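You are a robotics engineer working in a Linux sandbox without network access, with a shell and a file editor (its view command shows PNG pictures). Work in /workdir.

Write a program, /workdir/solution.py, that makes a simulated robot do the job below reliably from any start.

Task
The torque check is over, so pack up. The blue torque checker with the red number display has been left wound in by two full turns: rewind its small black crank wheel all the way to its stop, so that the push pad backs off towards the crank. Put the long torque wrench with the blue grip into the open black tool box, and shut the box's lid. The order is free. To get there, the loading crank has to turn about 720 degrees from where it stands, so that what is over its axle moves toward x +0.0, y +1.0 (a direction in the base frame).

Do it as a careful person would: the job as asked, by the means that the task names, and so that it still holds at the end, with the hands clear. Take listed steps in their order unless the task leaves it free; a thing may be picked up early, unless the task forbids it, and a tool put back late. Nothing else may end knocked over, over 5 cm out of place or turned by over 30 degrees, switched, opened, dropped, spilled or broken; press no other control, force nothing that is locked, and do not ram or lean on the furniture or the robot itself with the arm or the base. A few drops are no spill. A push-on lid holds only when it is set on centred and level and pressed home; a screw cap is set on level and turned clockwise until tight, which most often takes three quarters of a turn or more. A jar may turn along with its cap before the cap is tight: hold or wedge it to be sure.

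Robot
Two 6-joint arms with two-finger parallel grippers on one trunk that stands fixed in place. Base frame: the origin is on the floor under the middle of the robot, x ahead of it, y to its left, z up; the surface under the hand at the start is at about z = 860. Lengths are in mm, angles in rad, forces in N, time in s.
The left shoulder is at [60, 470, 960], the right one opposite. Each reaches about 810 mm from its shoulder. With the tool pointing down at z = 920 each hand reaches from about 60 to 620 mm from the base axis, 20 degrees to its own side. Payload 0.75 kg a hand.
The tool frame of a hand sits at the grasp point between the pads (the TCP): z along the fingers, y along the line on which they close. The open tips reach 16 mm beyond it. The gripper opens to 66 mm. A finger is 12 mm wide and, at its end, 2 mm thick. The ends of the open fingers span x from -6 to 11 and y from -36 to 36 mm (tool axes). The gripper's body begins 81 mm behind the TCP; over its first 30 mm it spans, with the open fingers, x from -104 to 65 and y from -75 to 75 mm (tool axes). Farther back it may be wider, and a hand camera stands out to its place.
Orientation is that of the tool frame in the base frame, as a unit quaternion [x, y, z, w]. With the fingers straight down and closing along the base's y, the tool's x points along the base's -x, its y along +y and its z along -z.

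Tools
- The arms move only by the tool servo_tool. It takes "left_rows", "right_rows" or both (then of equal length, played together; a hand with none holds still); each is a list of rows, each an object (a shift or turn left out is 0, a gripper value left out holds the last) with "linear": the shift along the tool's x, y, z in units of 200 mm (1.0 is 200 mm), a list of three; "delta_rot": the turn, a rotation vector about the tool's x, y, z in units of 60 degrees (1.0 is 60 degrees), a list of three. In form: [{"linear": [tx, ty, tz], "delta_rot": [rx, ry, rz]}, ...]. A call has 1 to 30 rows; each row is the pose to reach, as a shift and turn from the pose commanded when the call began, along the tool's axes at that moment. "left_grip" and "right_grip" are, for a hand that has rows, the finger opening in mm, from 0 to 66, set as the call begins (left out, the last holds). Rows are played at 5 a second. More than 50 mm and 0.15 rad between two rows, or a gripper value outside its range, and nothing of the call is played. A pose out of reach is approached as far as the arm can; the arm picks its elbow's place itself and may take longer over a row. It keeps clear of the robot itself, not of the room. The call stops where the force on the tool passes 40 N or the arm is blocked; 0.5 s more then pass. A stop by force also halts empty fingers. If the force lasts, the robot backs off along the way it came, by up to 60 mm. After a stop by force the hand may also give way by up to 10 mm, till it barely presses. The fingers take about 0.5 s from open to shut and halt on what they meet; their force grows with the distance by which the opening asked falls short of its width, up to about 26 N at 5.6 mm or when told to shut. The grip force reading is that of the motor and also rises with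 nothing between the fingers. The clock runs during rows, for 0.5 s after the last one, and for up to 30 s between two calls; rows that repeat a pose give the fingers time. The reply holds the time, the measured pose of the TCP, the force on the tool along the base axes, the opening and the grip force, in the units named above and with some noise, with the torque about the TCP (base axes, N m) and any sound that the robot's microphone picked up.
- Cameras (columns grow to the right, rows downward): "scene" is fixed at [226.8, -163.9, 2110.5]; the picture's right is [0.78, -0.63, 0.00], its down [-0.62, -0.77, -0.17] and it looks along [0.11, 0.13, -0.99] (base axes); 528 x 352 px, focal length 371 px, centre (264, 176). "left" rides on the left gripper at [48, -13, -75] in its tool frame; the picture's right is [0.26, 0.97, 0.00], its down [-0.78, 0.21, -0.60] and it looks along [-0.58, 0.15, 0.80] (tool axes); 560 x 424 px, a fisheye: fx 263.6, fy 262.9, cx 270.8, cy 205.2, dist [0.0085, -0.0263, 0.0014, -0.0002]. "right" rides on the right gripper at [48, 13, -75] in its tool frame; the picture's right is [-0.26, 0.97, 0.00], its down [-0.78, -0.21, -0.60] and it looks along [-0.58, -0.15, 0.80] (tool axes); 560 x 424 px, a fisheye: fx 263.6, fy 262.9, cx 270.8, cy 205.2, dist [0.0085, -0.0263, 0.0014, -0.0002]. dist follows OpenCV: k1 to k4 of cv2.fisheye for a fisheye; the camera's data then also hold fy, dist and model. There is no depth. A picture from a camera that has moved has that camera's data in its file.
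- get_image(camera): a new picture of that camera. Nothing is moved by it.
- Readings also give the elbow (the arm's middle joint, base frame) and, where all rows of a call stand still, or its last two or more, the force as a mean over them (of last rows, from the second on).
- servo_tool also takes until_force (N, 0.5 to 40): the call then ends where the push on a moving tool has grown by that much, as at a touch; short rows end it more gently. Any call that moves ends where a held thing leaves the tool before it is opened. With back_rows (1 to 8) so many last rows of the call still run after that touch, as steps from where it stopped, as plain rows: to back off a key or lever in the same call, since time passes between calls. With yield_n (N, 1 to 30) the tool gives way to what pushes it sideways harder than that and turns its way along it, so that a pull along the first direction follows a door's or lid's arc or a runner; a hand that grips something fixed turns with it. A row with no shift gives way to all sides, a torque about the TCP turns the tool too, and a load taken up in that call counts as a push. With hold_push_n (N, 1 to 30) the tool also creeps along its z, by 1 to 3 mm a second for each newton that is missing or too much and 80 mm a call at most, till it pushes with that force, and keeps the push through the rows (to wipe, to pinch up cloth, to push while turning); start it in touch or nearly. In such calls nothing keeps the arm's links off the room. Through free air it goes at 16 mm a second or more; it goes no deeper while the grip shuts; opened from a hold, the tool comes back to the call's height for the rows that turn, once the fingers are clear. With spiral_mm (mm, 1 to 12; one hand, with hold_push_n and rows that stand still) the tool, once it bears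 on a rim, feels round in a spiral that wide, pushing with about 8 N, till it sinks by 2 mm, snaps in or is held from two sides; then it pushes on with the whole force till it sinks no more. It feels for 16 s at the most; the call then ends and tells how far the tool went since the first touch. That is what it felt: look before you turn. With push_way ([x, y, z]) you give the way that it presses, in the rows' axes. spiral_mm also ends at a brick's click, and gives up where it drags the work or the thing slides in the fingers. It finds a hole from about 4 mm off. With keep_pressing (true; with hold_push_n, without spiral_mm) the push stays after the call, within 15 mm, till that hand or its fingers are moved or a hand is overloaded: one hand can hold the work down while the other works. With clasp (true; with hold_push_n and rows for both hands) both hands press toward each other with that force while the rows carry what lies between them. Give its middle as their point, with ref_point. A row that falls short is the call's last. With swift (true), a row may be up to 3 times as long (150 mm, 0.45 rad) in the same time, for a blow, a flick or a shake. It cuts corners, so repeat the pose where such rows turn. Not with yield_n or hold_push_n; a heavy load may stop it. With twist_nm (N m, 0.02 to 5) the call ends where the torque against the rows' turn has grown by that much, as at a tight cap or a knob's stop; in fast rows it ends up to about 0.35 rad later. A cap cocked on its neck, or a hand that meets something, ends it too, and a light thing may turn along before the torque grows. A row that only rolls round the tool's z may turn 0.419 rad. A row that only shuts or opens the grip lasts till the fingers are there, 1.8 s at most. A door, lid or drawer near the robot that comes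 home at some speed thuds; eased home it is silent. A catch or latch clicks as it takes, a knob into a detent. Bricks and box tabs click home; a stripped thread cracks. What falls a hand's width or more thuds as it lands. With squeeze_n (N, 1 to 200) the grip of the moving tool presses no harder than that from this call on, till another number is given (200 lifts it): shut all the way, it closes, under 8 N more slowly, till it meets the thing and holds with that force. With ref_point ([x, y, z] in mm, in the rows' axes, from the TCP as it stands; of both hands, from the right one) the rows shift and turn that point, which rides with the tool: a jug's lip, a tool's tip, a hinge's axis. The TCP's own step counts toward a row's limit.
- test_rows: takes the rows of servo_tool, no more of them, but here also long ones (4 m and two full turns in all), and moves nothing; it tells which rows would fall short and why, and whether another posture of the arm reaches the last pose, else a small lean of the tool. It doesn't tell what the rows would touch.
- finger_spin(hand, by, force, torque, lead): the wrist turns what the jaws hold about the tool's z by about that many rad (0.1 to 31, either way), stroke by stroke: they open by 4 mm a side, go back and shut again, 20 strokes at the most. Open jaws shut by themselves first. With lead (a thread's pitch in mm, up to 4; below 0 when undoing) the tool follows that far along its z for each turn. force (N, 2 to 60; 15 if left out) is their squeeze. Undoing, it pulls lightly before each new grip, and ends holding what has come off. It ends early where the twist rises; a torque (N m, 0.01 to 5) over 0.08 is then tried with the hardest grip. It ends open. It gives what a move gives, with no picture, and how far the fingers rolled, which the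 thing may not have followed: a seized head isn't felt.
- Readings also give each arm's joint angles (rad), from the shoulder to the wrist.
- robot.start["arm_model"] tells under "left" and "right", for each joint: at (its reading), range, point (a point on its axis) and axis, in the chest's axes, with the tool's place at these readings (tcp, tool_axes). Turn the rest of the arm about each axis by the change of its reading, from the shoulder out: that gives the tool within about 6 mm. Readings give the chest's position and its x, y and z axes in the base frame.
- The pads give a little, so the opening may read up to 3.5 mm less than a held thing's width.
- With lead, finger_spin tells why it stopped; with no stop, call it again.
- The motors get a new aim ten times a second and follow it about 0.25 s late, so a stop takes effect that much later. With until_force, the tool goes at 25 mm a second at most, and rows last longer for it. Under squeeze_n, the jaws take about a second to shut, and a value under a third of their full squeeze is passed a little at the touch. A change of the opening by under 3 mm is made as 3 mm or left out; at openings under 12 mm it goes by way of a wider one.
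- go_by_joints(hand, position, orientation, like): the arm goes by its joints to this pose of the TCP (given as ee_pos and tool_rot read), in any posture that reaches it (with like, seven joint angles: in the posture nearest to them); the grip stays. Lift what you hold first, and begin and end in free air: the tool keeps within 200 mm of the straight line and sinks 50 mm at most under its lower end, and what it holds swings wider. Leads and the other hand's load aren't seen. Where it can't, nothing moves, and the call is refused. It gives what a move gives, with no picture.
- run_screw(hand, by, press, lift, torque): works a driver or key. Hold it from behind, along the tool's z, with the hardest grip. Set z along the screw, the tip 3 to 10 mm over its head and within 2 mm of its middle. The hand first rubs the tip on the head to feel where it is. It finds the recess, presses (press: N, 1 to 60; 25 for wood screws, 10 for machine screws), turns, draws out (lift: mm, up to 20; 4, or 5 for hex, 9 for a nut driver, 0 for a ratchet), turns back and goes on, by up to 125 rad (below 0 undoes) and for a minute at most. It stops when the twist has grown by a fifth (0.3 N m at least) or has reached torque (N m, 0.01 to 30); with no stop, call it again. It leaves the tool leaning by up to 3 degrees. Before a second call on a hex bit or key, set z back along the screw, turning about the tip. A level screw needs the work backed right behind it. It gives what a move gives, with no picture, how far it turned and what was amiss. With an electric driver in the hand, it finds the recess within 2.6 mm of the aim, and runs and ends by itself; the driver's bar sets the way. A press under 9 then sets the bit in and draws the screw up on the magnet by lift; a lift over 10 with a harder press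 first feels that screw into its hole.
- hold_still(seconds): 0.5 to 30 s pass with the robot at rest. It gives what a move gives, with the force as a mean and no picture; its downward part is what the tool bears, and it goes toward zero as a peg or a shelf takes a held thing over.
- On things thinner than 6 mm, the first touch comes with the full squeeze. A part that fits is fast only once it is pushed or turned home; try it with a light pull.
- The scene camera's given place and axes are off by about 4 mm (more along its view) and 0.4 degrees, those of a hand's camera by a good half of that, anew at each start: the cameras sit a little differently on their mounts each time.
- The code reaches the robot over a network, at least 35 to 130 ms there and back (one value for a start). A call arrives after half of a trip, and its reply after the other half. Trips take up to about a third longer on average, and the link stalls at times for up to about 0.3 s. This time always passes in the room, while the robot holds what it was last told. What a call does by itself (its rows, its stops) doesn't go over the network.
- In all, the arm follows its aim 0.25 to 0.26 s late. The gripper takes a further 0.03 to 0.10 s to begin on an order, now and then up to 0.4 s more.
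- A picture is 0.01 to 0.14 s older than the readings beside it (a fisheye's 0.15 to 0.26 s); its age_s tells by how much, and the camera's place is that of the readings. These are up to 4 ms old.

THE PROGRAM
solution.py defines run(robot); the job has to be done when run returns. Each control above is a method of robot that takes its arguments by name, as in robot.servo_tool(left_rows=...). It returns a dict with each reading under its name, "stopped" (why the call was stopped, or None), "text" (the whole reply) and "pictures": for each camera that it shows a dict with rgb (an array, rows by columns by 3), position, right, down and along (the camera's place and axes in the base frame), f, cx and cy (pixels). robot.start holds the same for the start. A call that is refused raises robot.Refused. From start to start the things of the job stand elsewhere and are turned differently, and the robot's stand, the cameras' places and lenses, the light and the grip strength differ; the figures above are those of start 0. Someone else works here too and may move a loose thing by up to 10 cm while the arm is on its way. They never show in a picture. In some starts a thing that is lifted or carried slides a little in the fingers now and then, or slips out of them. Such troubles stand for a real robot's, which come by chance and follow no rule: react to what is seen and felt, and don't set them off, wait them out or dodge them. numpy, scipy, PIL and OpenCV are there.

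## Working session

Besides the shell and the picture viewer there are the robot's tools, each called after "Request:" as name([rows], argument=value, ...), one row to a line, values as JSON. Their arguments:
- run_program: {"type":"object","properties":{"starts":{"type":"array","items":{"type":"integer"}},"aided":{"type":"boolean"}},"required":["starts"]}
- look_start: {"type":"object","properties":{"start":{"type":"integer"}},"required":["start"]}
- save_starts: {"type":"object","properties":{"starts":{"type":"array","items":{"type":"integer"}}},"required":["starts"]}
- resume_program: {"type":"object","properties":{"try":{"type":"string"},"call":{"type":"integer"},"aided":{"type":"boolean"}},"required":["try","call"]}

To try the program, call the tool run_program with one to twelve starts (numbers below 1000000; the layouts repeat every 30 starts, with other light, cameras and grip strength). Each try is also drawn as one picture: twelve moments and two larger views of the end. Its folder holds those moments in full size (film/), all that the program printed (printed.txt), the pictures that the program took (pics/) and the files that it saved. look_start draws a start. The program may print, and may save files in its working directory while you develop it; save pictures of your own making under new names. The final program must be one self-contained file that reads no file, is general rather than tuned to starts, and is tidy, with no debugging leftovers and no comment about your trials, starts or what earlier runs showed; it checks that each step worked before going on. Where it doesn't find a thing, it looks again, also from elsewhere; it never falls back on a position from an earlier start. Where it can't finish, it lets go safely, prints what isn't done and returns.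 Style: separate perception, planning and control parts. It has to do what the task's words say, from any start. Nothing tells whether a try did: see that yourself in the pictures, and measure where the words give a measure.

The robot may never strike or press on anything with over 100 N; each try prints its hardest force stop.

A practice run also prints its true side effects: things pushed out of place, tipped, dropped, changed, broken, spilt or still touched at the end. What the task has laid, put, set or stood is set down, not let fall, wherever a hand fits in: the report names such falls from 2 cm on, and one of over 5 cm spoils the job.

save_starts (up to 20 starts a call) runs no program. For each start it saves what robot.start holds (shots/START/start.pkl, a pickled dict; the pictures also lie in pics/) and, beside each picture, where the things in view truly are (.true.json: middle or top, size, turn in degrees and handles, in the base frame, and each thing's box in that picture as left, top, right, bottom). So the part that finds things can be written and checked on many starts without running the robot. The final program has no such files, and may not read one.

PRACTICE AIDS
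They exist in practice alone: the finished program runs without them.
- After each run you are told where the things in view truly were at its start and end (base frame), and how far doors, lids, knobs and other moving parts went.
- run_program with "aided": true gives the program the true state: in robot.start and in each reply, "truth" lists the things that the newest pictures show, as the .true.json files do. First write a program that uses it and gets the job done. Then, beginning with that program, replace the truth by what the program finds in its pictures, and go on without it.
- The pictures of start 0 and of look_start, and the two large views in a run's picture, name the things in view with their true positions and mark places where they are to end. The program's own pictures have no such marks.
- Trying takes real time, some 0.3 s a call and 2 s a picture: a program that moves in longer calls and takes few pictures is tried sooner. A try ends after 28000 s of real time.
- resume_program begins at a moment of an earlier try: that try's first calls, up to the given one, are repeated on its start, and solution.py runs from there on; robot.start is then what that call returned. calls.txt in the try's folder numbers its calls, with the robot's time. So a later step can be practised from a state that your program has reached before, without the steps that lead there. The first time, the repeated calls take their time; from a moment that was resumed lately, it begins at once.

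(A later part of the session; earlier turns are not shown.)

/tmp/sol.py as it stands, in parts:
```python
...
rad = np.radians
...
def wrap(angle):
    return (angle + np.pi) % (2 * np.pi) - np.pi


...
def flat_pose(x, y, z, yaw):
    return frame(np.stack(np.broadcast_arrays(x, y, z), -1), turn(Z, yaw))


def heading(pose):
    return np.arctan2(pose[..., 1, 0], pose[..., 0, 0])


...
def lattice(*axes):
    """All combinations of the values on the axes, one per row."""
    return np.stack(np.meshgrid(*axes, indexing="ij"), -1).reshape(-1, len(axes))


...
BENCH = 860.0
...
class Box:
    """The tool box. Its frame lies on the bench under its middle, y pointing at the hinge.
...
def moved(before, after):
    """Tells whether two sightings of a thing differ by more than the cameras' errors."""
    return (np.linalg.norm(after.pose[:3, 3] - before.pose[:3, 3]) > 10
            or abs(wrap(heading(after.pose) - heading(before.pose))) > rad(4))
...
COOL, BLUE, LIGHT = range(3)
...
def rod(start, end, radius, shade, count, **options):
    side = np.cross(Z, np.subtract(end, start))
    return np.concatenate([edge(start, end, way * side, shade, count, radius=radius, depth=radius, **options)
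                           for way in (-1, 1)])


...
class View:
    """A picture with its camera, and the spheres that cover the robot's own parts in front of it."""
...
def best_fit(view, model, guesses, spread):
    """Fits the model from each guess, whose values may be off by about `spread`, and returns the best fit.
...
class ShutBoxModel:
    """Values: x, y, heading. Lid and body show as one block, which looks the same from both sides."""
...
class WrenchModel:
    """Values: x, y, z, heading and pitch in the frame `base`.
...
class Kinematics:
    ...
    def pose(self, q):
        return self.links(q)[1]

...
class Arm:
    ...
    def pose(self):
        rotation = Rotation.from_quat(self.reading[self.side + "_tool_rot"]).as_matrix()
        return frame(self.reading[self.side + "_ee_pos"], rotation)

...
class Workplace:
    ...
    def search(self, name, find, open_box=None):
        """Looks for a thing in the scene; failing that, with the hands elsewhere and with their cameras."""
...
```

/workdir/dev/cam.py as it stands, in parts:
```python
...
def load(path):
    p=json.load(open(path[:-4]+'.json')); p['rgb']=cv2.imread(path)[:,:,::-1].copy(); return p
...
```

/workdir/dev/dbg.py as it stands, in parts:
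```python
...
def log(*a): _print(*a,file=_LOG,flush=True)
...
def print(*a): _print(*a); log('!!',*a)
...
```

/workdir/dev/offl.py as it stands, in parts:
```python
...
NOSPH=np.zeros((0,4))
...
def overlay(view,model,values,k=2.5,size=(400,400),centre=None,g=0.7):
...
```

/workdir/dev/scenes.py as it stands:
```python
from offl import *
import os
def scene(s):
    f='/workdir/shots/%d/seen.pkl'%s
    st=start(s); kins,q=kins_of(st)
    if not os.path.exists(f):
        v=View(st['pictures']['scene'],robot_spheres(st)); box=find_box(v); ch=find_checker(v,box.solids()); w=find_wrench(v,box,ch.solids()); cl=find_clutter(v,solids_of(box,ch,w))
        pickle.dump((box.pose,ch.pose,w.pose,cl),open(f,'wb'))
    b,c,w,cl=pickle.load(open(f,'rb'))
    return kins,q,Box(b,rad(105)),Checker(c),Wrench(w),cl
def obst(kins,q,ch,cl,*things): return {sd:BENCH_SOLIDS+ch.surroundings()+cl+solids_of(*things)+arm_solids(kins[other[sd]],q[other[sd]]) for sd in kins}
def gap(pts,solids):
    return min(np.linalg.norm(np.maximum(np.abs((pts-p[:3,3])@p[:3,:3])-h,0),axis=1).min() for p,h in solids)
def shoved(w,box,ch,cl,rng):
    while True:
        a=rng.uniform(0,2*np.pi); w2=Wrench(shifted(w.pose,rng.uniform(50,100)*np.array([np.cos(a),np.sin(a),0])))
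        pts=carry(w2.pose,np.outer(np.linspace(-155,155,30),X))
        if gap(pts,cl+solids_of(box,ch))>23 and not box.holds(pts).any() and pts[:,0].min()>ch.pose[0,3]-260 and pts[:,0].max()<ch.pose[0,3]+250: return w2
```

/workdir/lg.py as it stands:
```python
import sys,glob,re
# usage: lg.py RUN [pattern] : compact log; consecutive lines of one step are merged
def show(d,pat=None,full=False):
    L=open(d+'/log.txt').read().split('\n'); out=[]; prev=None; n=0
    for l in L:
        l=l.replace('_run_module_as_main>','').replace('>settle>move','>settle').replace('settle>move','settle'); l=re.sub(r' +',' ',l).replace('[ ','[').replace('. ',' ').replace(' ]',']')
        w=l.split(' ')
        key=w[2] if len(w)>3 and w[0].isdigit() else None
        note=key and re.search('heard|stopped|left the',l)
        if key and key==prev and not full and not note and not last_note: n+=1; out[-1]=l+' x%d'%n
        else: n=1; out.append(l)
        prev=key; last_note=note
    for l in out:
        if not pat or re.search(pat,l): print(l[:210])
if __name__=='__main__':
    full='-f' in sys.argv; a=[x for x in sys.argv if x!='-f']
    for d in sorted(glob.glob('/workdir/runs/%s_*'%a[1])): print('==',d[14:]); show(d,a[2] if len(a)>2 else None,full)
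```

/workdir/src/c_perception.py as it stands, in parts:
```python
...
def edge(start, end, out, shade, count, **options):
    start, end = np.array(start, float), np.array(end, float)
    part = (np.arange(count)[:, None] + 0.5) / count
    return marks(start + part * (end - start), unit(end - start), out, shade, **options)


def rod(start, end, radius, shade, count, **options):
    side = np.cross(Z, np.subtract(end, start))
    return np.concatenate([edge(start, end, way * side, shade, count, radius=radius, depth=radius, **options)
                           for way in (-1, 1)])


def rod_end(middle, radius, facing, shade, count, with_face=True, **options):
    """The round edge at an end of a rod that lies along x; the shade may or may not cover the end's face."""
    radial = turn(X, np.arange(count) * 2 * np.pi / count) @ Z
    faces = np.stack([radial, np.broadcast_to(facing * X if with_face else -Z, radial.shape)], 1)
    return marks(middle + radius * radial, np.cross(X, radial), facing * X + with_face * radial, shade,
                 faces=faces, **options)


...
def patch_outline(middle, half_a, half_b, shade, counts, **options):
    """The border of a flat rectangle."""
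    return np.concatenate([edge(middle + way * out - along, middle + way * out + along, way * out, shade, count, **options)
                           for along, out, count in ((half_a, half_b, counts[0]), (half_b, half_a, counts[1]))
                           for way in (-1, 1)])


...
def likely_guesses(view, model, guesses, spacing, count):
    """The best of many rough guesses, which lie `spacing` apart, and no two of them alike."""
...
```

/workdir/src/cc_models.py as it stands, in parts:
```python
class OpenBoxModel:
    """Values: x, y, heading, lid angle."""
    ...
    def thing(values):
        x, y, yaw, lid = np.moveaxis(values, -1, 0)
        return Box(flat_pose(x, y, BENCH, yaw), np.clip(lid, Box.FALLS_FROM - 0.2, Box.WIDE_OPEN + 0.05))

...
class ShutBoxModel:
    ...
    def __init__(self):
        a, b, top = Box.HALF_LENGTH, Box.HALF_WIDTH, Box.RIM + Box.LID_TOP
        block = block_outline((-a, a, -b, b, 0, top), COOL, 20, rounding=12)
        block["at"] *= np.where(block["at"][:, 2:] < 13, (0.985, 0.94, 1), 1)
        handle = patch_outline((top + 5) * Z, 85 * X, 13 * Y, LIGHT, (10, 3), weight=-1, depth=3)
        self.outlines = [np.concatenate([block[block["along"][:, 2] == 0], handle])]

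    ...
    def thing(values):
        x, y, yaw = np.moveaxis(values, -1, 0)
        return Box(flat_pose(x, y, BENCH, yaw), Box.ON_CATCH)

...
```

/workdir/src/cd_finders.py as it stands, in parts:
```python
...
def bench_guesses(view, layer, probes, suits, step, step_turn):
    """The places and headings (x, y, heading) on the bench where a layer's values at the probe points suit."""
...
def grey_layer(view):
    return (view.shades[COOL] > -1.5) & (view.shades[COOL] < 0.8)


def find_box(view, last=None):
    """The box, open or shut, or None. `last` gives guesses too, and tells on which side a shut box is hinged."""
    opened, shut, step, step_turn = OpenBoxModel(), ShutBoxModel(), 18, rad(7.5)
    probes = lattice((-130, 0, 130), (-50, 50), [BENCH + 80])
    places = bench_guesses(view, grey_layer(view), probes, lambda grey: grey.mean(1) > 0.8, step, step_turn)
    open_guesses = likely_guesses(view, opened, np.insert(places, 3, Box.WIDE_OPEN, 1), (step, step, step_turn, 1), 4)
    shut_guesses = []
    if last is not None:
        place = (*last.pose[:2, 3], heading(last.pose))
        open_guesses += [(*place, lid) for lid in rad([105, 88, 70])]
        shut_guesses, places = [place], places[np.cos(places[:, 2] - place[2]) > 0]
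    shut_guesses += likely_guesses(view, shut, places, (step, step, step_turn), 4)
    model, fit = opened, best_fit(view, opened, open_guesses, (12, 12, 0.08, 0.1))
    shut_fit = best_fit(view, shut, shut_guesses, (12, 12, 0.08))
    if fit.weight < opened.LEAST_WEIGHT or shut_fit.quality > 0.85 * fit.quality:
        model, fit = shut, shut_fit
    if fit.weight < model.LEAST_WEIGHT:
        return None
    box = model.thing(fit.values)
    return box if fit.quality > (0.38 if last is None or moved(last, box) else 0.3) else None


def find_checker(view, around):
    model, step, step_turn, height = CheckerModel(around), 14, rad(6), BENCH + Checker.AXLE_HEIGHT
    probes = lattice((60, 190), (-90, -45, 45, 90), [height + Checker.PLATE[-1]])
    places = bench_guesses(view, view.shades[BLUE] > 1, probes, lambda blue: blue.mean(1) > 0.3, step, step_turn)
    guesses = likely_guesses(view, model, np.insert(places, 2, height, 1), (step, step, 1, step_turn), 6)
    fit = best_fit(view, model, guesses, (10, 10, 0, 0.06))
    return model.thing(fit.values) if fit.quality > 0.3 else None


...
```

```bash
cd /workdir; grep -n "find_box\|tip " runs/033_start44/log.txt | cut -c1-150 | sed -n 6,14p;  grep -n "get_image" runs/033_start44/calls.txt | sed -n 7,14p
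```

```text
84:  # find_box [352.7 -71.7 860. ] -90.4 lid 105 w122 q0.64  w78 q0.36 
89:  # find_box [352.7 -71.8 860. ] -90.4 lid 105 w122 q0.62  w78 q0.36 
90:147 r tip 35 [ 409.3 -247.8 1153.8] o0.0 F [14  0  3] e1.71  W[354, -75, 877] -93/0 p0 B[363, -80] -90 L2.3
91:  # find_box [652.3 404.6 860. ] -93.0 lid 2 w113 q0.17  w77 q0.43 
93:  # find_box [652.2 403.3 860. ] -93.0 lid 2 w67 q0.31  w78 q0.42 
98:  # find_box None w35 q0.26  w82 q0.37 
119:  # find_box [652.2 405.  860. ] -92.9 lid 2 w67 q0.31  w77 q0.42 
124:  # find_box None w81 q0.24  w82 q0.37 
145:  # find_box [652.2 402.1 860. ] -93.0 lid 2 w67 q0.31  w78 q0.42 
76:76 112.8 s get_image
77:77 119.2 s get_image
81:81 136.0 s get_image
84:84 146.7 s get_image
86:86 152.5 s get_image
90:90 166.1 s get_image
111:111 196.1 s get_image
115:115 209.4 s get_image
```

```bash
cd /workdir; cat > dev/t_41.py <<'E'
from scenes import *
import sol
v=View(load('/workdir/runs/033_start44/pics/086_scene.png'),NOSPH)
m=ShutBoxModel()
f=best_fit(v,m,[(352.7,-71.8,rad(-90.4))],(12,12,0.08)); print(f)
a=overlay(v,m,(652.2,403.3,rad(-93)),k=3,size=(520,520))
b=overlay(v,m,f.values,k=3,size=(520,520))
cv2.imwrite('/workdir/v/a.png',np.hstack([a,b]))
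E
cd dev; python t_41.py
```

```text
Traceback (most recent call last):
  File "/workdir/dev/t_41.py", line 3, in <module>
    v=View(load('/workdir/runs/033_start44/pics/086_scene.png'),NOSPH)
           ~~~~^^^^^^^^^^^^^^^^^^^^^^^^^^^^^^^^^^^^^^^^^^^^^^^^
  File "/workdir/dev/cam.py", line 3, in load
    p=json.load(open(path[:-4]+'.json')); p['rgb']=cv2.imread(path)[:,:,::-1].copy(); return p
                ~~~~^^^^^^^^^^^^^^^^^^^
FileNotFoundError: [Errno 2] No such file or directory: '/workdir/runs/033_start44/pics/086_scene.json'
```

View /workdir/v/a.png

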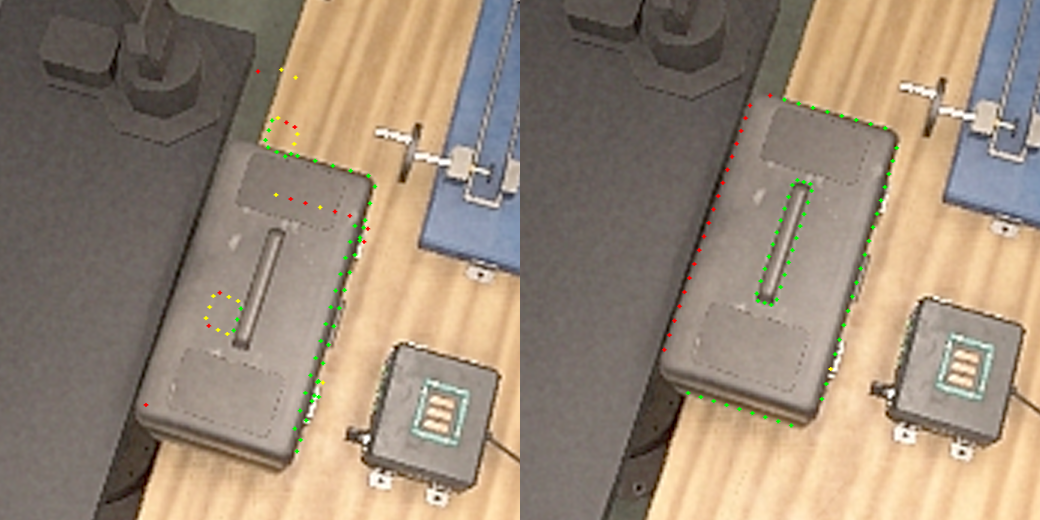

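```bash
cd /workdir; ls runs/033_start44/pics/*scene.png | sed -n 6,12p; f=$(ls runs/033_start44/pics/08[5-8]_scene.png | tail -1); echo $f; sed -i "s#runs/033_start44/pics/086_scene.png#$f#" dev/t_41.py; cd dev; python t_41.py
```

```text
runs/033_start44/pics/091_scene.png
runs/033_start44/pics/092_scene.png
runs/033_start44/pics/098_scene.png
runs/033_start44/pics/102_scene.png
runs/033_start44/pics/104_scene.png
runs/033_start44/pics/109_scene.png
runs/033_start44/pics/133_scene.png
ls: cannot access 'runs/033_start44/pics/08[5-8]_scene.png': No such file or directory
Traceback (most recent call last):
  File "/workdir/dev/t_41.py", line 3, in <module>
    v=View(load('/workdir/'),NOSPH)
           ~~~~^^^^^^^^^^^^^
  File "/workdir/dev/cam.py", line 3, in load
    p=json.load(open(path[:-4]+'.json')); p['rgb']=cv2.imread(path)[:,:,::-1].copy(); return p
                ~~~~^^^^^^^^^^^^^^^^^^^
FileNotFoundError: [Errno 2] No such file or directory: '/work.json'
```

View /workdir/v/a.png

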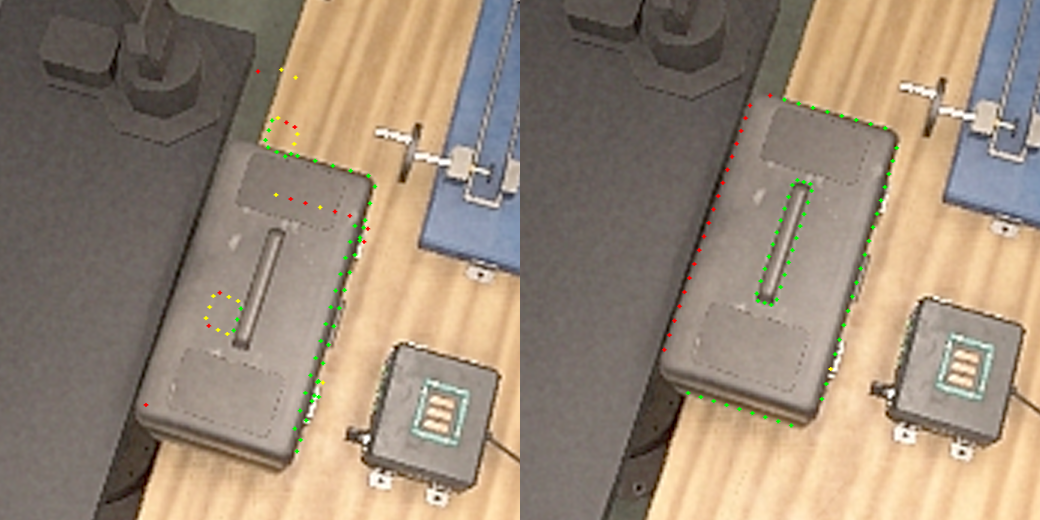

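```bash
cd /workdir; sed -i "s#load('/workdir/')#load('/workdir/runs/033_start44/pics/104_scene.png')#" dev/t_41.py; cd dev; python t_41.py
```

```text
Fit(values=array([355.59, -71.65,  -1.58]), weight=np.float64(82.0), quality=np.float64(0.36894821539157774))
```

View /workdir/v/a.png

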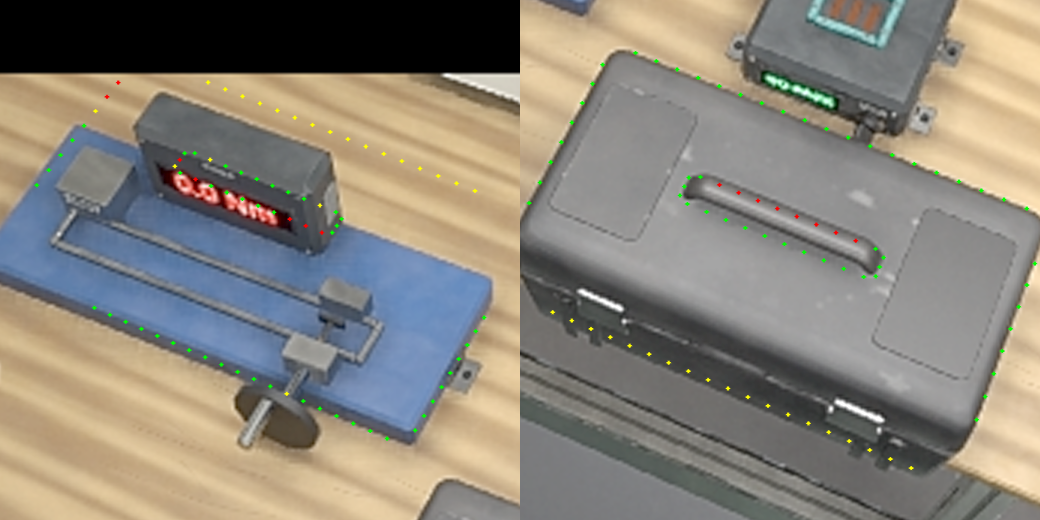

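```bash
cd /workdir; cat > dev/t_shut.py <<'E'
from scenes import *
import glob,re,sol
def cases():
    out=[]
    for d in sorted(glob.glob('/workdir/runs/0*')):
        if not os.path.exists(d+'/log.txt') or d[14:17]<'020': continue
        t=open(d+'/log.txt').read()
        lids=re.findall(r' L(-?[\d.]+)',t)
        m=re.search(r'find_box \[\s*([-\d.]+)\s+([-\d.]+)\s+860\.\s*\] ([-\d.]+)',t)
        if lids and float(lids[-1])<5 and m:
            x,y,a=map(float,m.groups())
            out.append((sorted(glob.glob(d+'/pics/*scene.png'))[-1],np.array([x,y,rad(a)])))
    return out
if __name__=='__main__':
    C=cases(); V=[(View(load(f),NOSPH),v) for f,v in C]; print(len(V))
    top=175
    class M(ShutBoxModel):
        def __init__(s,o): s.outlines=[o]
    for h in (5,12,18,22,26,30):
        row=[]
        for r in (8,10,12,14):
            o=rod((-65,0,top+h),(65,0,top+h),r,LIGHT,10,weight=-1); o['depth']=3
            q=[best_fit(v,M(o),[val],(2,2,0.005)).quality for v,val in V]
            row.append('%.2f/%.2f'%(np.mean(q),np.min(q)))
        print(h,*row,flush=True)
E
cd dev; python t_shut.py
```

```text
25
5 0.01/-0.09 0.40/-0.01 0.67/0.45 0.57/0.29
12 0.01/-0.11 0.49/-0.14 0.68/0.45 0.59/0.46
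18 -0.01/-0.07 0.46/-0.01 0.68/0.46 0.56/0.37
22 -0.01/-0.14 0.44/-0.01 0.68/0.47 0.52/0.33
26 -0.01/-0.06 0.43/-0.04 0.67/0.46 0.49/0.30
30 0.01/-0.06 0.41/-0.05 0.67/0.44 0.47/0.22
```

```bash
cd /workdir; python - <<'E'
p='src/c_perception.py'; s=open(p).read()
old=s[s.index("def rod(start"):s.index("def rod_end")]
new='''def rod(start, end, radius, shade, count, **options):
    side, options = np.cross(Z, np.subtract(end, start)), {"radius": radius, "depth": radius, **options}
    return np.concatenate([edge(start, end, way * side, shade, count, **options) for way in (-1, 1)])


'''
s=s.replace(old,new); open(p,'w').write(s)
p='src/cc_models.py'; s=open(p).read()
s=s.replace("handle = patch_outline((top + 5) * Z, 85 * X, 13 * Y, LIGHT, (10, 3), weight=-1, depth=3)","handle = rod((-65, 0, top + 18), (65, 0, top + 18), 12, LIGHT, 12, weight=-1.3, depth=3)")
open(p,'w').write(s)
p='src/cd_finders.py'; s=open(p).read()
old=s[s.index("def find_box"):s.index("def find_checker")]
new='''def find_box(view, last=None):
    """The box, or None. Shut, it has few features, so it is sought only about where and as it `last` stood."""
    opened, shut, step, step_turn = OpenBoxModel(), ShutBoxModel(), 18, rad(7.5)
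    probes = lattice((-130, 0, 130), (-50, 50), [BENCH + 80])
    places = bench_guesses(view, grey_layer(view), probes, lambda grey: grey.mean(1) > 0.8, step, step_turn)
    open_guesses = likely_guesses(view, opened, np.insert(places, 3, Box.WIDE_OPEN, 1), (step, step, step_turn, 1), 4)
    shut_guesses = []
    if last is not None:
        place = (*last.pose[:2, 3], heading(last.pose))
        near = (np.linalg.norm(places[:, :2] - place[:2], axis=1) < 120) & (np.cos(places[:, 2] - place[2]) > 0.8)
        open_guesses += [(*place, lid) for lid in rad([105, 88, 70])]
        shut_guesses = [place, *likely_guesses(view, shut, places[near], (step, step, step_turn), 3)]
    model, fit = opened, best_fit(view, opened, open_guesses, (12, 12, 0.08, 0.1))
    shut_fit = best_fit(view, shut, shut_guesses, (12, 12, 0.08))
    if fit.weight < opened.LEAST_WEIGHT or shut_fit.quality > 0.85 * fit.quality:
        model, fit = shut, shut_fit
    if fit.weight < model.LEAST_WEIGHT:
        return None
    box = model.thing(fit.values)
    return box if fit.quality > (0.4 if last is None or moved(last, box) else 0.3) else None


'''
s=s.replace(old,new); open(p,'w').write(s)
E
./mk.sh; cat > dev/t_shut2.py <<'E'
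from t_shut import *
def fb(f,last):
    fits=[]; bf=sol.best_fit
    sol.best_fit=lambda *a:(fits.append(bf(*a)),fits[-1])[1]
    r=sol.find_box(View(load(f),NOSPH),last); sol.best_fit=bf
    return '%s qo %.2f qs %.2f r %.2f'%('None' if r is None else '%s %.1f L%.0f'%((r.pose[:2,3]-last.pose[:2,3]).round(),np.degrees(wrap(heading(r.pose)-heading(last.pose))),np.degrees(r.lid)),fits[0].quality,fits[1].quality,fits[1].quality/fits[0].quality)
for f,v in cases():
    last=Box(flat_pose(v[0],v[1],BENCH,v[2]),rad(105))
    print(f[14:26],fb(f,last),'|',fb(f[:-13]+'000_scene.png',last),flush=True)
E
cd dev; python t_shut2.py
```

```text
020_start39/ [-1. -2.] -0.4 L2 qo 0.27 qs 0.51 r 1.87 | [-0. -0.] -0.0 L105 qo 0.59 qs 0.27 r 0.47
020_start45/ [-1. -1.] 0.0 L2 qo 0.20 qs 0.56 r 2.75 | [ 0. -0.] -0.0 L106 qo 0.67 qs 0.22 r 0.32
020_start47/ [-0.  0.] 0.0 L2 qo 0.31 qs 0.46 r 1.46 | [-0.  0.] 0.0 L105 qo 0.60 qs 0.23 r 0.39
020_start7/p [1. 1.] 0.0 L2 qo 0.20 qs 0.55 r 2.69 | [0. 0.] -0.1 L105 qo 0.65 qs 0.22 r 0.34
031_start15/ [-0.  0.] 0.0 L2 qo 0.34 qs 0.55 r 1.62 | [0. 0.] 0.0 L105 qo 0.55 qs 0.25 r 0.45
031_start18/ [ 1. -0.] 0.1 L2 qo 0.29 qs 0.51 r 1.76 | [-0.  0.] -0.0 L105 qo 0.61 qs 0.21 r 0.35
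031_start5/p [-2. -6.] 0.1 L2 qo 0.34 qs 0.46 r 1.37 | [ 0. -0.] -0.1 L106 qo 0.58 qs 0.34 r 0.59
031_start6/p [1. 4.] -0.3 L2 qo 0.21 qs 0.49 r 2.34 | [ 0. -0.] -0.1 L105 qo 0.56 qs 0.22 r 0.39
031_start8/p [-0. -3.] 0.0 L2 qo 0.25 qs 0.53 r 2.12 | [0. 0.] 0.0 L105 qo 0.55 qs 0.35 r 0.63
031_start9/p [-0.  0.] -0.1 L2 qo 0.26 qs 0.57 r 2.19 | [-0. -0.] -0.1 L105 qo 0.62 qs 0.30 r 0.48
032_start30/ [-1. -3.] 0.1 L2 qo 0.29 qs 0.52 r 1.79 | [0. 0.] -0.0 L104 qo 0.56 qs 0.32 r 0.56
032_start31/ [-1. -0.] 0.0 L2 qo 0.29 qs 0.58 r 2.00 | [-0.  0.] 0.0 L105 qo 0.65 qs 0.35 r 0.54
032_start32/ [ 0. -0.] -0.1 L2 qo 0.29 qs 0.46 r 1.56 | [ 0. -0.] -0.1 L105 qo 0.60 qs 0.27 r 0.45
032_start33/ [ 1. -1.] 0.1 L2 qo 0.25 qs 0.55 r 2.16 | [0. 0.] -0.0 L106 qo 0.60 qs 0.34 r 0.57
032_start34/ [1. 0.] 0.4 L2 qo 0.28 qs 0.41 r 1.47 | [-0. -0.] -0.1 L105 qo 0.54 qs 0.27 r 0.49
032_start40/ [-0. -0.] 0.1 L2 qo 0.25 qs 0.56 r 2.25 | [-0. -0.] -0.1 L105 qo 0.61 qs 0.25 r 0.41
032_start41/ [0. 0.] 0.1 L2 qo 0.41 qs 0.41 r 0.99 | [ 0. -0.] -0.0 L106 qo 0.59 qs 0.27 r 0.47
032_start42/ [-1. -0.] 0.1 L2 qo 0.21 qs 0.54 r 2.59 | [ 0. -0.] 0.0 L105 qo 0.72 qs 0.21 r 0.29
033_start43/ [-1.  0.] 0.1 L2 qo 0.20 qs 0.54 r 2.71 | [0. 0.] -0.0 L105 qo 0.71 qs 0.21 r 0.30
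033_start44/ [4. 0.] 0.2 L2 qo 0.17 qs 0.52 r 3.02 | [0. 0.] -0.0 L105 qo 0.64 qs 0.22 r 0.34
033_start46/ [-3. -1.] -0.1 L2 qo 0.26 qs 0.52 r 1.99 | [-0.  0.] -0.0 L104 qo 0.65 qs 0.32 r 0.50
033_start49/ [-2. -0.] 0.1 L2 qo 0.20 qs 0.54 r 2.62 | [-0.  0.] -0.1 L105 qo 0.72 qs 0.28 r 0.38
033_start64/ [ 0. -0.] 0.0 L2 qo 0.24 qs 0.51 r 2.15 | [-0. -0.] -0.0 L105 qo 0.59 qs 0.28 r 0.48
033_start71/ [ 1. -0.] 0.0 L2 qo 0.14 qs 0.37 r 2.61 | [-0.  0.] -0.0 L105 qo 0.53 qs 0.25 r 0.48
033_start79/ [-1.  1.] 0.2 L2 qo 0.18 qs 0.55 r 2.99 | [-0.  0.] -0.0 L106 qo 0.68 qs 0.24 r 0.36
```

```bash
cd /workdir; cat > dev/t_still.py <<'E'
import glob,re,numpy as np
for d in sorted(glob.glob('/workdir/runs/0*')):
    if d[14:17]<'020' : continue
    try: L=open(d+'/log.txt').read().split('\n')
    except: continue
    W=None; ref=None; refW=None; out=[]; step=''
    for l in L:
        m=re.search(r'W\[(-?\d+), (-?\d+), (\d+)\] (-?\d+)',l)
        if l[:1].isdigit(): step=l.split()[2]
        if m: W=np.array(m.groups(),float)
        m=re.search(r'# find_wrench (None|\[\s*([-\d.]+)\s+([-\d.]+)\s+[\d.]+\s*\] ([-\d.]+)) +w(\d+) q([-\d.]+)',l)
        if m:
            v=None if m[1]=='None' else np.array(m.groups()[1:4],float)
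            if 'approach' not in step: ref,refW=v,None; continue
            if refW is None: refW=first if False else lastW
            mv=np.linalg.norm((W-refW)[:2]) if refW is not None else -1
            out.append(('[%.0f]'%mv if mv>3 else '')+('None' if v is None else '%.0f/%.0f'%(np.linalg.norm((v-ref)[:2]),abs((v[2]-ref[2]+180)%360-180)))+'w'+m[5])
        if 'approach>grip' in l: lastW=W
    if out: print(d[14:],*out[:14])
E
python dev/t_still.py
```

```text
020_start39 1/1w45 3/0w49 2/0w28 [79]79/0w60 3/0w34 2/0w36 2/1w30 3/1w30 2/0w30 2/0w30
020_start45 1/0w72 [60]59/2w54 0/0w70 1/0w70
020_start47 3/0w30 3/0w32
020_start5 3/0w67 3/0w74 3/0w70 2/0w68 1/0w65 1/0w67 2/0w63 3/2w58Traceback (most recent call last):
  File "/workdir/dev/t_still.py", line 17, in <module>
    out.append(('[%.0f]'%mv if mv>3 else '')+('None' if v is None else '%.0f/%.0f'%(np.linalg.norm((v-ref)[:2]),abs((v[2]-ref[2]+180)%360-180)))+'w'+m[5])
                                                                                                    ~^~~~
TypeError: unsupported operand type(s) for -: 'float' and 'NoneType'
```

```bash
cd /workdir; sed -i "s/if 'approach' not in step: ref,refW=v,None; continue/if 'approach' not in step: ref,refW=(ref if v is None else v),None; continue/" dev/t_still.py; python dev/t_still.py
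```

```text
020_start39 1/1w45 3/0w49 2/0w28 [79]79/0w60 3/0w34 2/0w36 2/1w30 3/1w30 2/0w30 2/0w30
020_start45 1/0w72 [60]59/2w54 0/0w70 1/0w70
020_start47 3/0w30 3/0w32
020_start5 3/0w67 3/0w74 3/0w70 2/0w68 1/0w65 1/0w67 2/0w63 3/2w58
020_start6 Nonew59 Nonew56 1/0w40 Nonew49 5/0w40 4/0w38 [21]Nonew16 2/0w42 5/0w40 Nonew18 4/0w53 Nonew59 3/0w52
020_start7 1/0w67 1/1w57
031_start15 0/0w42 1/0w55 3/2w36 1/1w40
031_start18 1/0w70 1/0w68
031_start5 4/2w34 2/1w30
031_start6 Nonew59 Nonew58 3/0w40
031_start8 2/0w58 3/1w56
031_start9 3/2w72 3/2w69 1/0w30
032_start30 2/0w60 1/0w72
032_start31 1/0w67 [56]56/0w62 3/2w67 3/2w68
032_start32 Nonew66 Nonew66 Nonew72
032_start33 0/0w67 0/0w69
032_start34 1/0w52 1/0w45
032_start40 Nonew82 Nonew82 Nonew82
032_start41 1/0w28 1/0w28
032_start42 1/0w52 2/0w58
033_start37 6/5w34 5/5w34 5/5w34 6/5w34 6/5w34 Nonew56 12/7w26 5/5w34 6/5w34 6/5w34 6/5w34 6/5w34
033_start43 2/0w69 3/0w68
033_start44 1/0w69 1/0w59
033_start46 Nonew12 Nonew12 Nonew26
033_start49 2/0w56 Nonew49 3/0w58 Nonew49 4/0w56 [71]71/0w72 2/0w43 Nonew2 2/0w40 Nonew7
033_start64 1/0w61 3/1w40
033_start71 3/1w42 4/3w46
033_start79 0/0w58 1/0w74
```

```bash
cd /workdir; for r in 032_start40 032_start32 033_start49 031_start6; do grep "find_wrench" runs/$r/log.txt | head -3; ls runs/$r/pics/*scene.png | head -4 | tr '\n' ' '; echo; done; cat > dev/t_41.py <<'E'
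from scenes import *
import glob,re
ims=[]
for r,k in (('032_start40',2),('032_start32',2),('033_start49',3),('031_start6',2)):
    t=open('/workdir/runs/%s/log.txt'%r).read()
    m=re.search(r'find_wrench \[\s*([-\d.]+)\s+([-\d.]+)\s+873\.\s*\] ([-\d.]+)',t); x,y,a=map(float,m.groups())
    v=View(load(sorted(glob.glob('/workdir/runs/%s/pics/*scene.png'%r))[k]),NOSPH)
    ims.append(overlay(v,WrenchModel(COOL),(x,y,873,rad(a),0),k=3.5,size=(420,420)))
cv2.imwrite('/workdir/v/a.png',np.vstack([np.hstack(ims[:2]),np.hstack(ims[2:])]))
E
cd dev; python t_41.py
```

```text
  # find_wrench [ 543.4 -415.5  873. ] -175.0  w82 q0.66  w0 q0.00 
  # find_wrench None w82 q0.25  w0 q0.00 
  # find_wrench [ 543.5 -415.4  873. ] -175.1  w82 q0.66  w0 q0.00 
runs/032_start40/pics/000_scene.png runs/032_start40/pics/001_scene.png runs/032_start40/pics/005_scene.png runs/032_start40/pics/008_scene.png 
  # find_wrench [ 415.4 -249.7  873. ] 0.8  w82 q0.42  w0 q0.00 
  # find_wrench None w66 q0.29  w0 q0.00 
  # find_wrench [ 415.9 -249.4  873. ] 0.9  w82 q0.41  w0 q0.00 
runs/032_start32/pics/000_scene.png runs/032_start32/pics/001_scene.png runs/032_start32/pics/005_scene.png runs/032_start32/pics/008_scene.png 
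  # find_wrench [ 437.9 -354.5  873. ] -5.4  w82 q0.48  w0 q0.00 
  # find_wrench [ 436.2 -354.7  873. ] -5.2  w56 q0.44  w0 q0.00 
  # find_wrench None w49 q0.32  w0 q0.00 
runs/033_start49/pics/000_scene.png runs/033_start49/pics/001_scene.png runs/033_start49/pics/005_scene.png runs/033_start49/pics/007_scene.png 
  # find_wrench [ 476.4 -183.2  873. ] -174.8  w82 q0.52  w0 q0.00 
  # find_wrench None w59 q0.33  w0 q0.00 
  # find_wrench [ 476.1 -182.9  873. ] -174.9  w82 q0.53  w0 q0.00 
runs/031_start6/pics/000_scene.png runs/031_start6/pics/001_scene.png runs/031_start6/pics/005_scene.png runs/031_start6/pics/008_scene.png 
```

View /workdir/v/a.png

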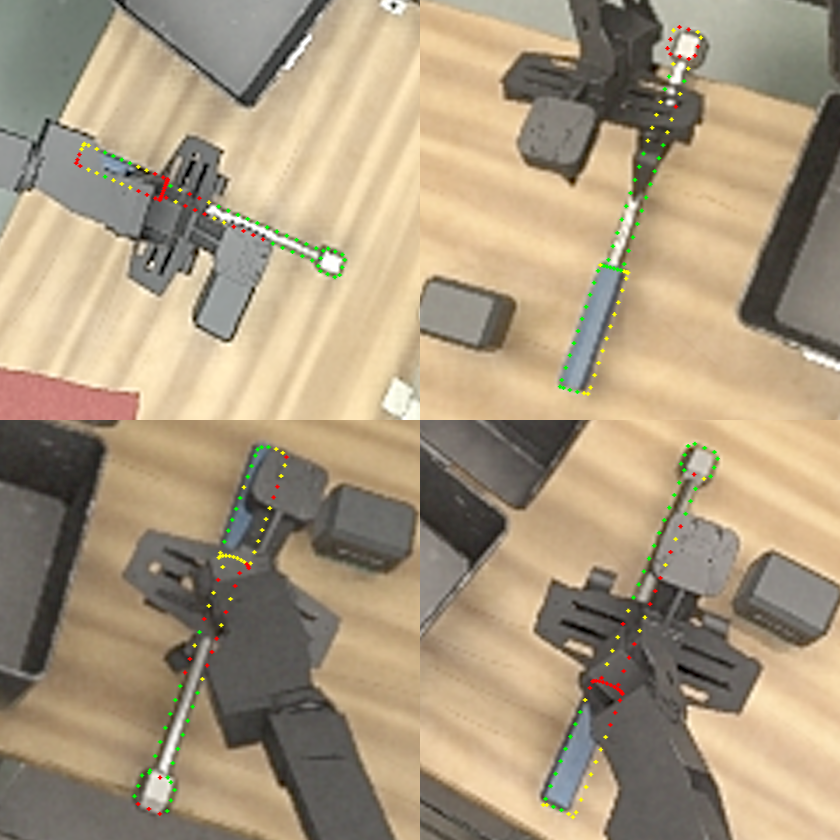

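```bash
cd /workdir; cat > dev/t_marg.py <<'E'
import glob,re,sys,numpy as np
for d in sorted(glob.glob('/workdir/runs/0*')):
    if d[14:17]<sys.argv[1] : continue
    t=open(d+'/log.txt').read()
    def qs(name): return [float(x) for x in re.findall(r'# %s .*? w\d+ q([-\d.]+)'%name,t)] or [np.nan]
    errs=[];C=None;dev=[]
    for l in t.split('\n'):
        m=re.search(r' C(-?[\d.]+) peg',l)
        if m: C=float(m[1])
        m=re.search(r'sight_crank \[(.*?)\] a(-?\d+)',l)
        if m:
            errs.append((float(m[2])-(C or 0)+180)%360-180); dev.append(np.array(m[1].split(),float))
    dev=np.array(dev)
    print(d[14:],'chk %.2f wr %.2f crank %.2f-%.2f n%d aerr %.0f..%.0f sd%s lying%s droop%s slide%s plans%s'%(min(qs('find_checker')),qs('find_wrench')[0],min(qs('sight_crank')),max(qs('sight_crank')),len(errs),min(errs or [0]),max(errs or [0]),np.ptp(dev,0).round() if len(dev) else '',qs('sight_lying_wrench'),re.findall(r'held_wrench_droop (-?\d+)',t),[round(float(x)) for x in re.findall(r'held_wrench_slide (-?[\d.]+)',t)],[int(x) for x in re.findall(r'# plan_\w+ (-?\d+)',t)][-4:]))
E
python dev/t_marg.py 031 | sed "s/'//g"
```

```text
031_start15 chk 0.61 wr 0.61 crank 0.56-0.59 n10 aerr -9..7 sd[1. 1. 1.] lying[0.36, 0.43] droop[1] slide[-4] plans[7, 1, 26, 26]
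031_start18 chk 0.62 wr 0.56 crank 0.52-0.56 n10 aerr -4..8 sd[2. 2. 2.] lying[0.44] droop[-2] slide[3] plans[15, 14, 24, 20]
031_start5 chk 0.54 wr 0.53 crank 0.49-0.52 n10 aerr -9..22 sd[3. 1. 1.] lying[0.54] droop[0] slide[-3] plans[-6, 4, 26, 25]
031_start6 chk 0.54 wr 0.52 crank 0.55-0.59 n10 aerr -9..1 sd[3. 1. 3.] lying[0.47] droop[-3] slide[-9] plans[9, 4, 28, 21]
031_start8 chk 0.63 wr 0.59 crank 0.58-0.60 n10 aerr -11..2 sd[3. 1. 2.] lying[0.43] droop[-0] slide[-2] plans[11, 1, 26, 26]
031_start9 chk 0.64 wr 0.58 crank 0.55-0.59 n10 aerr -0..5 sd[2. 2. 1.] lying[0.49, 0.37] droop[0] slide[-7] plans[7, 16, 24, 16]
032_start30 chk 0.61 wr 0.55 crank 0.58-0.61 n10 aerr -7..6 sd[2. 2. 3.] lying[0.51] droop[0] slide[-18] plans[22, 10, 28, 26]
032_start31 chk 0.62 wr 0.66 crank 0.55-0.58 n10 aerr -6..4 sd[3. 2. 3.] lying[0.48] droop[-1] slide[18] plans[17, 8, 26, 26]
032_start32 chk 0.52 wr 0.42 crank 0.56-0.60 n10 aerr -8..0 sd[4. 1. 4.] lying[0.42] droop[0] slide[-5] plans[17, 17, 16, 26]
032_start33 chk 0.62 wr 0.64 crank 0.60-0.62 n10 aerr -4..3 sd[2. 1. 2.] lying[0.53] droop[0] slide[5] plans[13, 8, 26]
032_start34 chk 0.64 wr 0.65 crank 0.58-0.60 n9 aerr -9..2 sd[5. 2. 5.] lying[0.39] droop[0] slide[8] plans[11, 15, 11]
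032_start40 chk 0.66 wr 0.66 crank 0.58-0.62 n10 aerr -1..11 sd[2. 1. 2.] lying[0.4] droop[-5] slide[-2] plans[14, 15, 19, 26]
032_start41 chk 0.60 wr 0.53 crank 0.49-0.50 n10 aerr -0..8 sd[3. 1. 3.] lying[0.55] droop[2] slide[-8] plans[25, 25, 25, 26]
032_start42 chk 0.59 wr 0.52 crank 0.59-0.61 n10 aerr -1..1 sd[3. 3. 3.] lying[0.49] droop[5] slide[4] plans[22, -3, 24, 26]
033_start37 chk 0.60 wr 0.53 crank 0.51-0.53 n10 aerr -41..3 sd[3. 1. 2.] lying[nan] droop[] slide[] plans[22, 22, 22, 26]
033_start43 chk 0.57 wr 0.49 crank 0.54-0.56 n10 aerr -3..3 sd[3. 2. 4.] lying[0.46] droop[-8] slide[-10] plans[20, 7, 24, 26]
033_start44 chk 0.48 wr 0.60 crank 0.62-0.65 n10 aerr -2..12 sd[3. 3. 3.] lying[0.48] droop[-4] slide[-10] plans[23, 23, 23, -12]
033_start46 chk 0.56 wr 0.52 crank 0.50-0.53 n10 aerr -7..4 sd[4. 2. 3.] lying[0.4] droop[6] slide[8] plans[7, 11, 25, 26]
033_start49 chk 0.57 wr 0.48 crank 0.58-0.61 n10 aerr -0..3 sd[2. 1. 2.] lying[0.49, 0.44] droop[-1] slide[4] plans[18, 0, 24, 26]
033_start64 chk 0.65 wr 0.66 crank 0.60-0.64 n11 aerr -11..9 sd[4. 1. 4.] lying[0.34] droop[0] slide[4] plans[11, 15, 16, 13]
033_start71 chk 0.58 wr 0.56 crank 0.51-0.53 n10 aerr -5..6 sd[2. 1. 2.] lying[0.33] droop[0] slide[-3] plans[19, 16, 26, 26]
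033_start79 chk 0.61 wr 0.60 crank 0.49-0.52 n10 aerr -5..3 sd[6. 2. 4.] lying[0.53] droop[1] slide[-11] plans[22, -3, 24, 26]
```

```bash
cd /workdir; python - <<'E'
import lg
lg.show('runs/033_start37','sight_crank|drive|stroke>grip')
E
```

```text
 # sight_crank [525.5 417.5 918.9] a2 true [520.0, 420.0, 915.0] w199 q0.52 [525.49 417.5 918.88 -0.02 -0.11 0.05 0.01]
227 l stroke>grip 4 [498.5 462.6 1034] o0.0 F [-10 -2 -2] e1.29 C0.0 peg[36.8 -11.5 88.6]
239 l stroke>drive 3 [478.6 434.9 931.8] o0.0 F [4 -1 10] e1.63 C74.9 peg[-20.6 2 0.4] x5
 # sight_crank [523.3 416.4 920.5] a78 true [520.0, 420.0, 915.0] w199 q0.53 [523.32 416.44 920.5 -0.02 -0.1 0.05 0.01]
253 l stroke>grip 4 [495.9 463.2 1033.2] o35.5 F [-2 0 2] e1.30 C75.0 peg[36.4 27.9 101.3]
261 l stroke>grip 4 [514.3 396 950.9] o12.6 F [-8 0 -1] e1.26 C75.0 peg[-63.5 37.7 5.5]
269 l stroke>drive 3 [515.2 454.2 933] o12.6 F [6 -2 13] e1.29 C197.8 peg[24.8 38.5 63.3] x6
271 l stroke>grip 4 [515.2 454.1 932.7] o36.3 F [-7 -1 -4] e1.29 C198.8 peg[24.8 38.4 63]
 # sight_crank [523.3 417.4 920.2] a-160 true [520.0, 420.0, 915.0] w197 q0.52 [523.26 417.39 920.24 -0.02 -0.1 0.05 0.01]
284 l stroke>grip 4 [494.2 460.2 1032.8] o35.9 F [11 2 1] e1.31 C198.8 peg[42.7 4.3 154.3]
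292 l stroke>grip 4 [513.7 396.7 952] o12.6 F [6 0 5] e1.27 C198.8 peg[-35.4 37.1 61.4]
300 l stroke>drive 3 [515 454.9 933.3] o12.6 F [7 -1 14] e1.29 C318.6 peg[57 38 12.6] x6
302 l stroke>grip 4 [515 455.1 932.8] o36.3 F [5 0 0] e1.29 C319.2 peg[57.3 38.1 12.4]
 # sight_crank [523.1 416.9 920.4] a-40 true [520.0, 420.0, 915.0] w198 q0.52 [523.14 416.92 920.37 -0.02 -0.1 0.05 0.01]
315 l stroke>grip 4 [494.8 460.9 1032.9] o35.9 F [18 3 5] e1.32 C319.2 peg[35.9 -28.1 103.8]
323 l stroke>grip 4 [514.7 434.7 956.2] o12.6 F [-2 -1 2] e1.25 C319.2 peg[30.1 37.6 27.4]
328 l stroke>drive 3 [515.3 451.1 931.3] o12.6 F [7 -3 15] e1.30 C375.1 peg[27 38.1 -9.3] x4
331 l stroke>grip 4 [515.3 451.2 930.8] o36.3 F [-2 0 -2] e1.30 C376.2 peg[26 38.3 -10.2]
 # sight_crank [523 416.7 920.1] a16 true [520.0, 420.0, 915.0] w198 q0.52 [522.99 416.69 920.12 -0.02 -0.1 0.05 0.01]
343 l stroke>grip 4 [493.6 459.8 1033.2] o0.0 F [9 3 -1] e1.32 C376.2 peg[31.8 0.6 85.1]
354 l stroke>drive 3 [476.3 434.8 934.4] o0.0 F [4 -2 10] e1.63 C431.3 peg[-20 -0.1 1.6] x4
 # sight_crank [523.1 416.9 920.8] a72 true [520.0, 420.0, 915.0] w198 q0.53 [523.13 416.9 920.77 -0.02 -0.1 0.05 0.01]
368 l stroke>grip 4 [495.5 462.1 1033.7] o35.9 F [-16 -2 -7] e1.30 C432.2 peg[35.7 28 99.8]
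376 l stroke>grip 4 [514.1 396 952.7] o12.6 F [0 0 5] e1.27 C432.1 peg[-62.6 37.4 4.9]
384 l stroke>drive 3 [515.2 454.6 933.4] o12.6 F [7 -2 14] e1.29 C552.4 peg[21.8 38.6 63.7] x6
387 l stroke>grip 4 [515.3 454.7 933.1] o36.3 F [-6 -1 -3] e1.29 C553.2 peg[21.8 38.7 63.5]
 # sight_crank [523.6 417.3 920.5] a-164 true [520.0, 420.0, 915.0] w199 q0.52 [523.62 417.33 920.49 -0.02 -0.1 0.04 0.01]
399 l stroke>grip 4 [494.4 460.1 1033.8] o35.9 F [12 1 1] e1.31 C553.2 peg[44.7 8.2 154.6]
408 l stroke>grip 4 [514.1 397.4 951.8] o12.6 F [-2 1 2] e1.27 C553.2 peg[-37.9 37.6 61.2]
415 l stroke>drive 3 [515.2 454.1 933] o12.6 F [6 -3 14] e1.29 C671.5 peg[58 38.3 16.2] x6
418 l stroke>grip 4 [515.2 454.1 932.3] o36.3 F [-3 -2 -3] e1.29 C673.1 peg[58.4 38.6 14.7]
 # sight_crank [522.8 417 920.6] a-88 true [520.0, 420.0, 915.0] w199 q0.51 [522.82 417.02 920.59 -0.02 -0.1 0.05 0.01]
430 l stroke>grip 4 [493.9 461 1032.8] o35.9 F [18 4 4] e1.32 C673.1 peg[35 -30.6 106.8]
439 l stroke>grip 4 [514.2 404.1 959.8] o12.6 F [13 0 10] e1.25 C661.9 peg[4 37.3 29.9]
448 l stroke>drive 3 [515.4 450.6 935] o12.9 F [2 -4 25] e1.30 C720.0 peg[34.6 37.7 -4] x7
450 l stroke>grip 4 [515.3 451.4 934.2] o35.5 F [-9 -2 -3] e1.30 C720.0 peg[35.4 37.8 -4.5]
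 # sight_crank [522.4 416.6 920.6] a2 true [520.0, 420.0, 915.0] w198 q0.53 [522.36 416.62 920.55 -0.02 -0.1 0.04 0]
463 l stroke>grip 4 [494 461.2 1032.1] o0.0 F [9 2 -1] e1.32 C720.0 peg[32 -10.8 87.1]
474 l stroke>drive 3 [476.3 405.6 962.3] o0.0 F [3 -21 18] e1.59 C720.0 peg[-18 1.2 5.8] x4
 # sight_crank [523.4 417.2 920.6] a2 true [520.0, 420.0, 915.0] w198 q0.53 [523.36 417.18 920.6 -0.02 -0.1 0.05 0.01]
```

```bash
cd /workdir; ls runs/033_start37/pics/*left.png | tr '\n' ' '; python - <<'E'
import cv2,glob,numpy as np
f=sorted(glob.glob('/workdir/runs/033_start37/pics/*left.png'))
ims=[cv2.imread(x)[60:400,100:480] for x in (f[4],f[-3])]
im=np.hstack(ims); im=(255*(im/255)**0.7).astype(np.uint8)
cv2.imwrite('/workdir/v/a.png',cv2.resize(im,None,fx=1.4,fy=1.4,interpolation=cv2.INTER_CUBIC))
E
```

```text
runs/033_start37/pics/000_left.png runs/033_start37/pics/083_left.png runs/033_start37/pics/098_left.png runs/033_start37/pics/116_left.png runs/033_start37/pics/134_left.png runs/033_start37/pics/150_left.png runs/033_start37/pics/163_left.png runs/033_start37/pics/180_left.png runs/033_start37/pics/198_left.png runs/033_start37/pics/216_left.png runs/033_start37/pics/229_left.png 
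```

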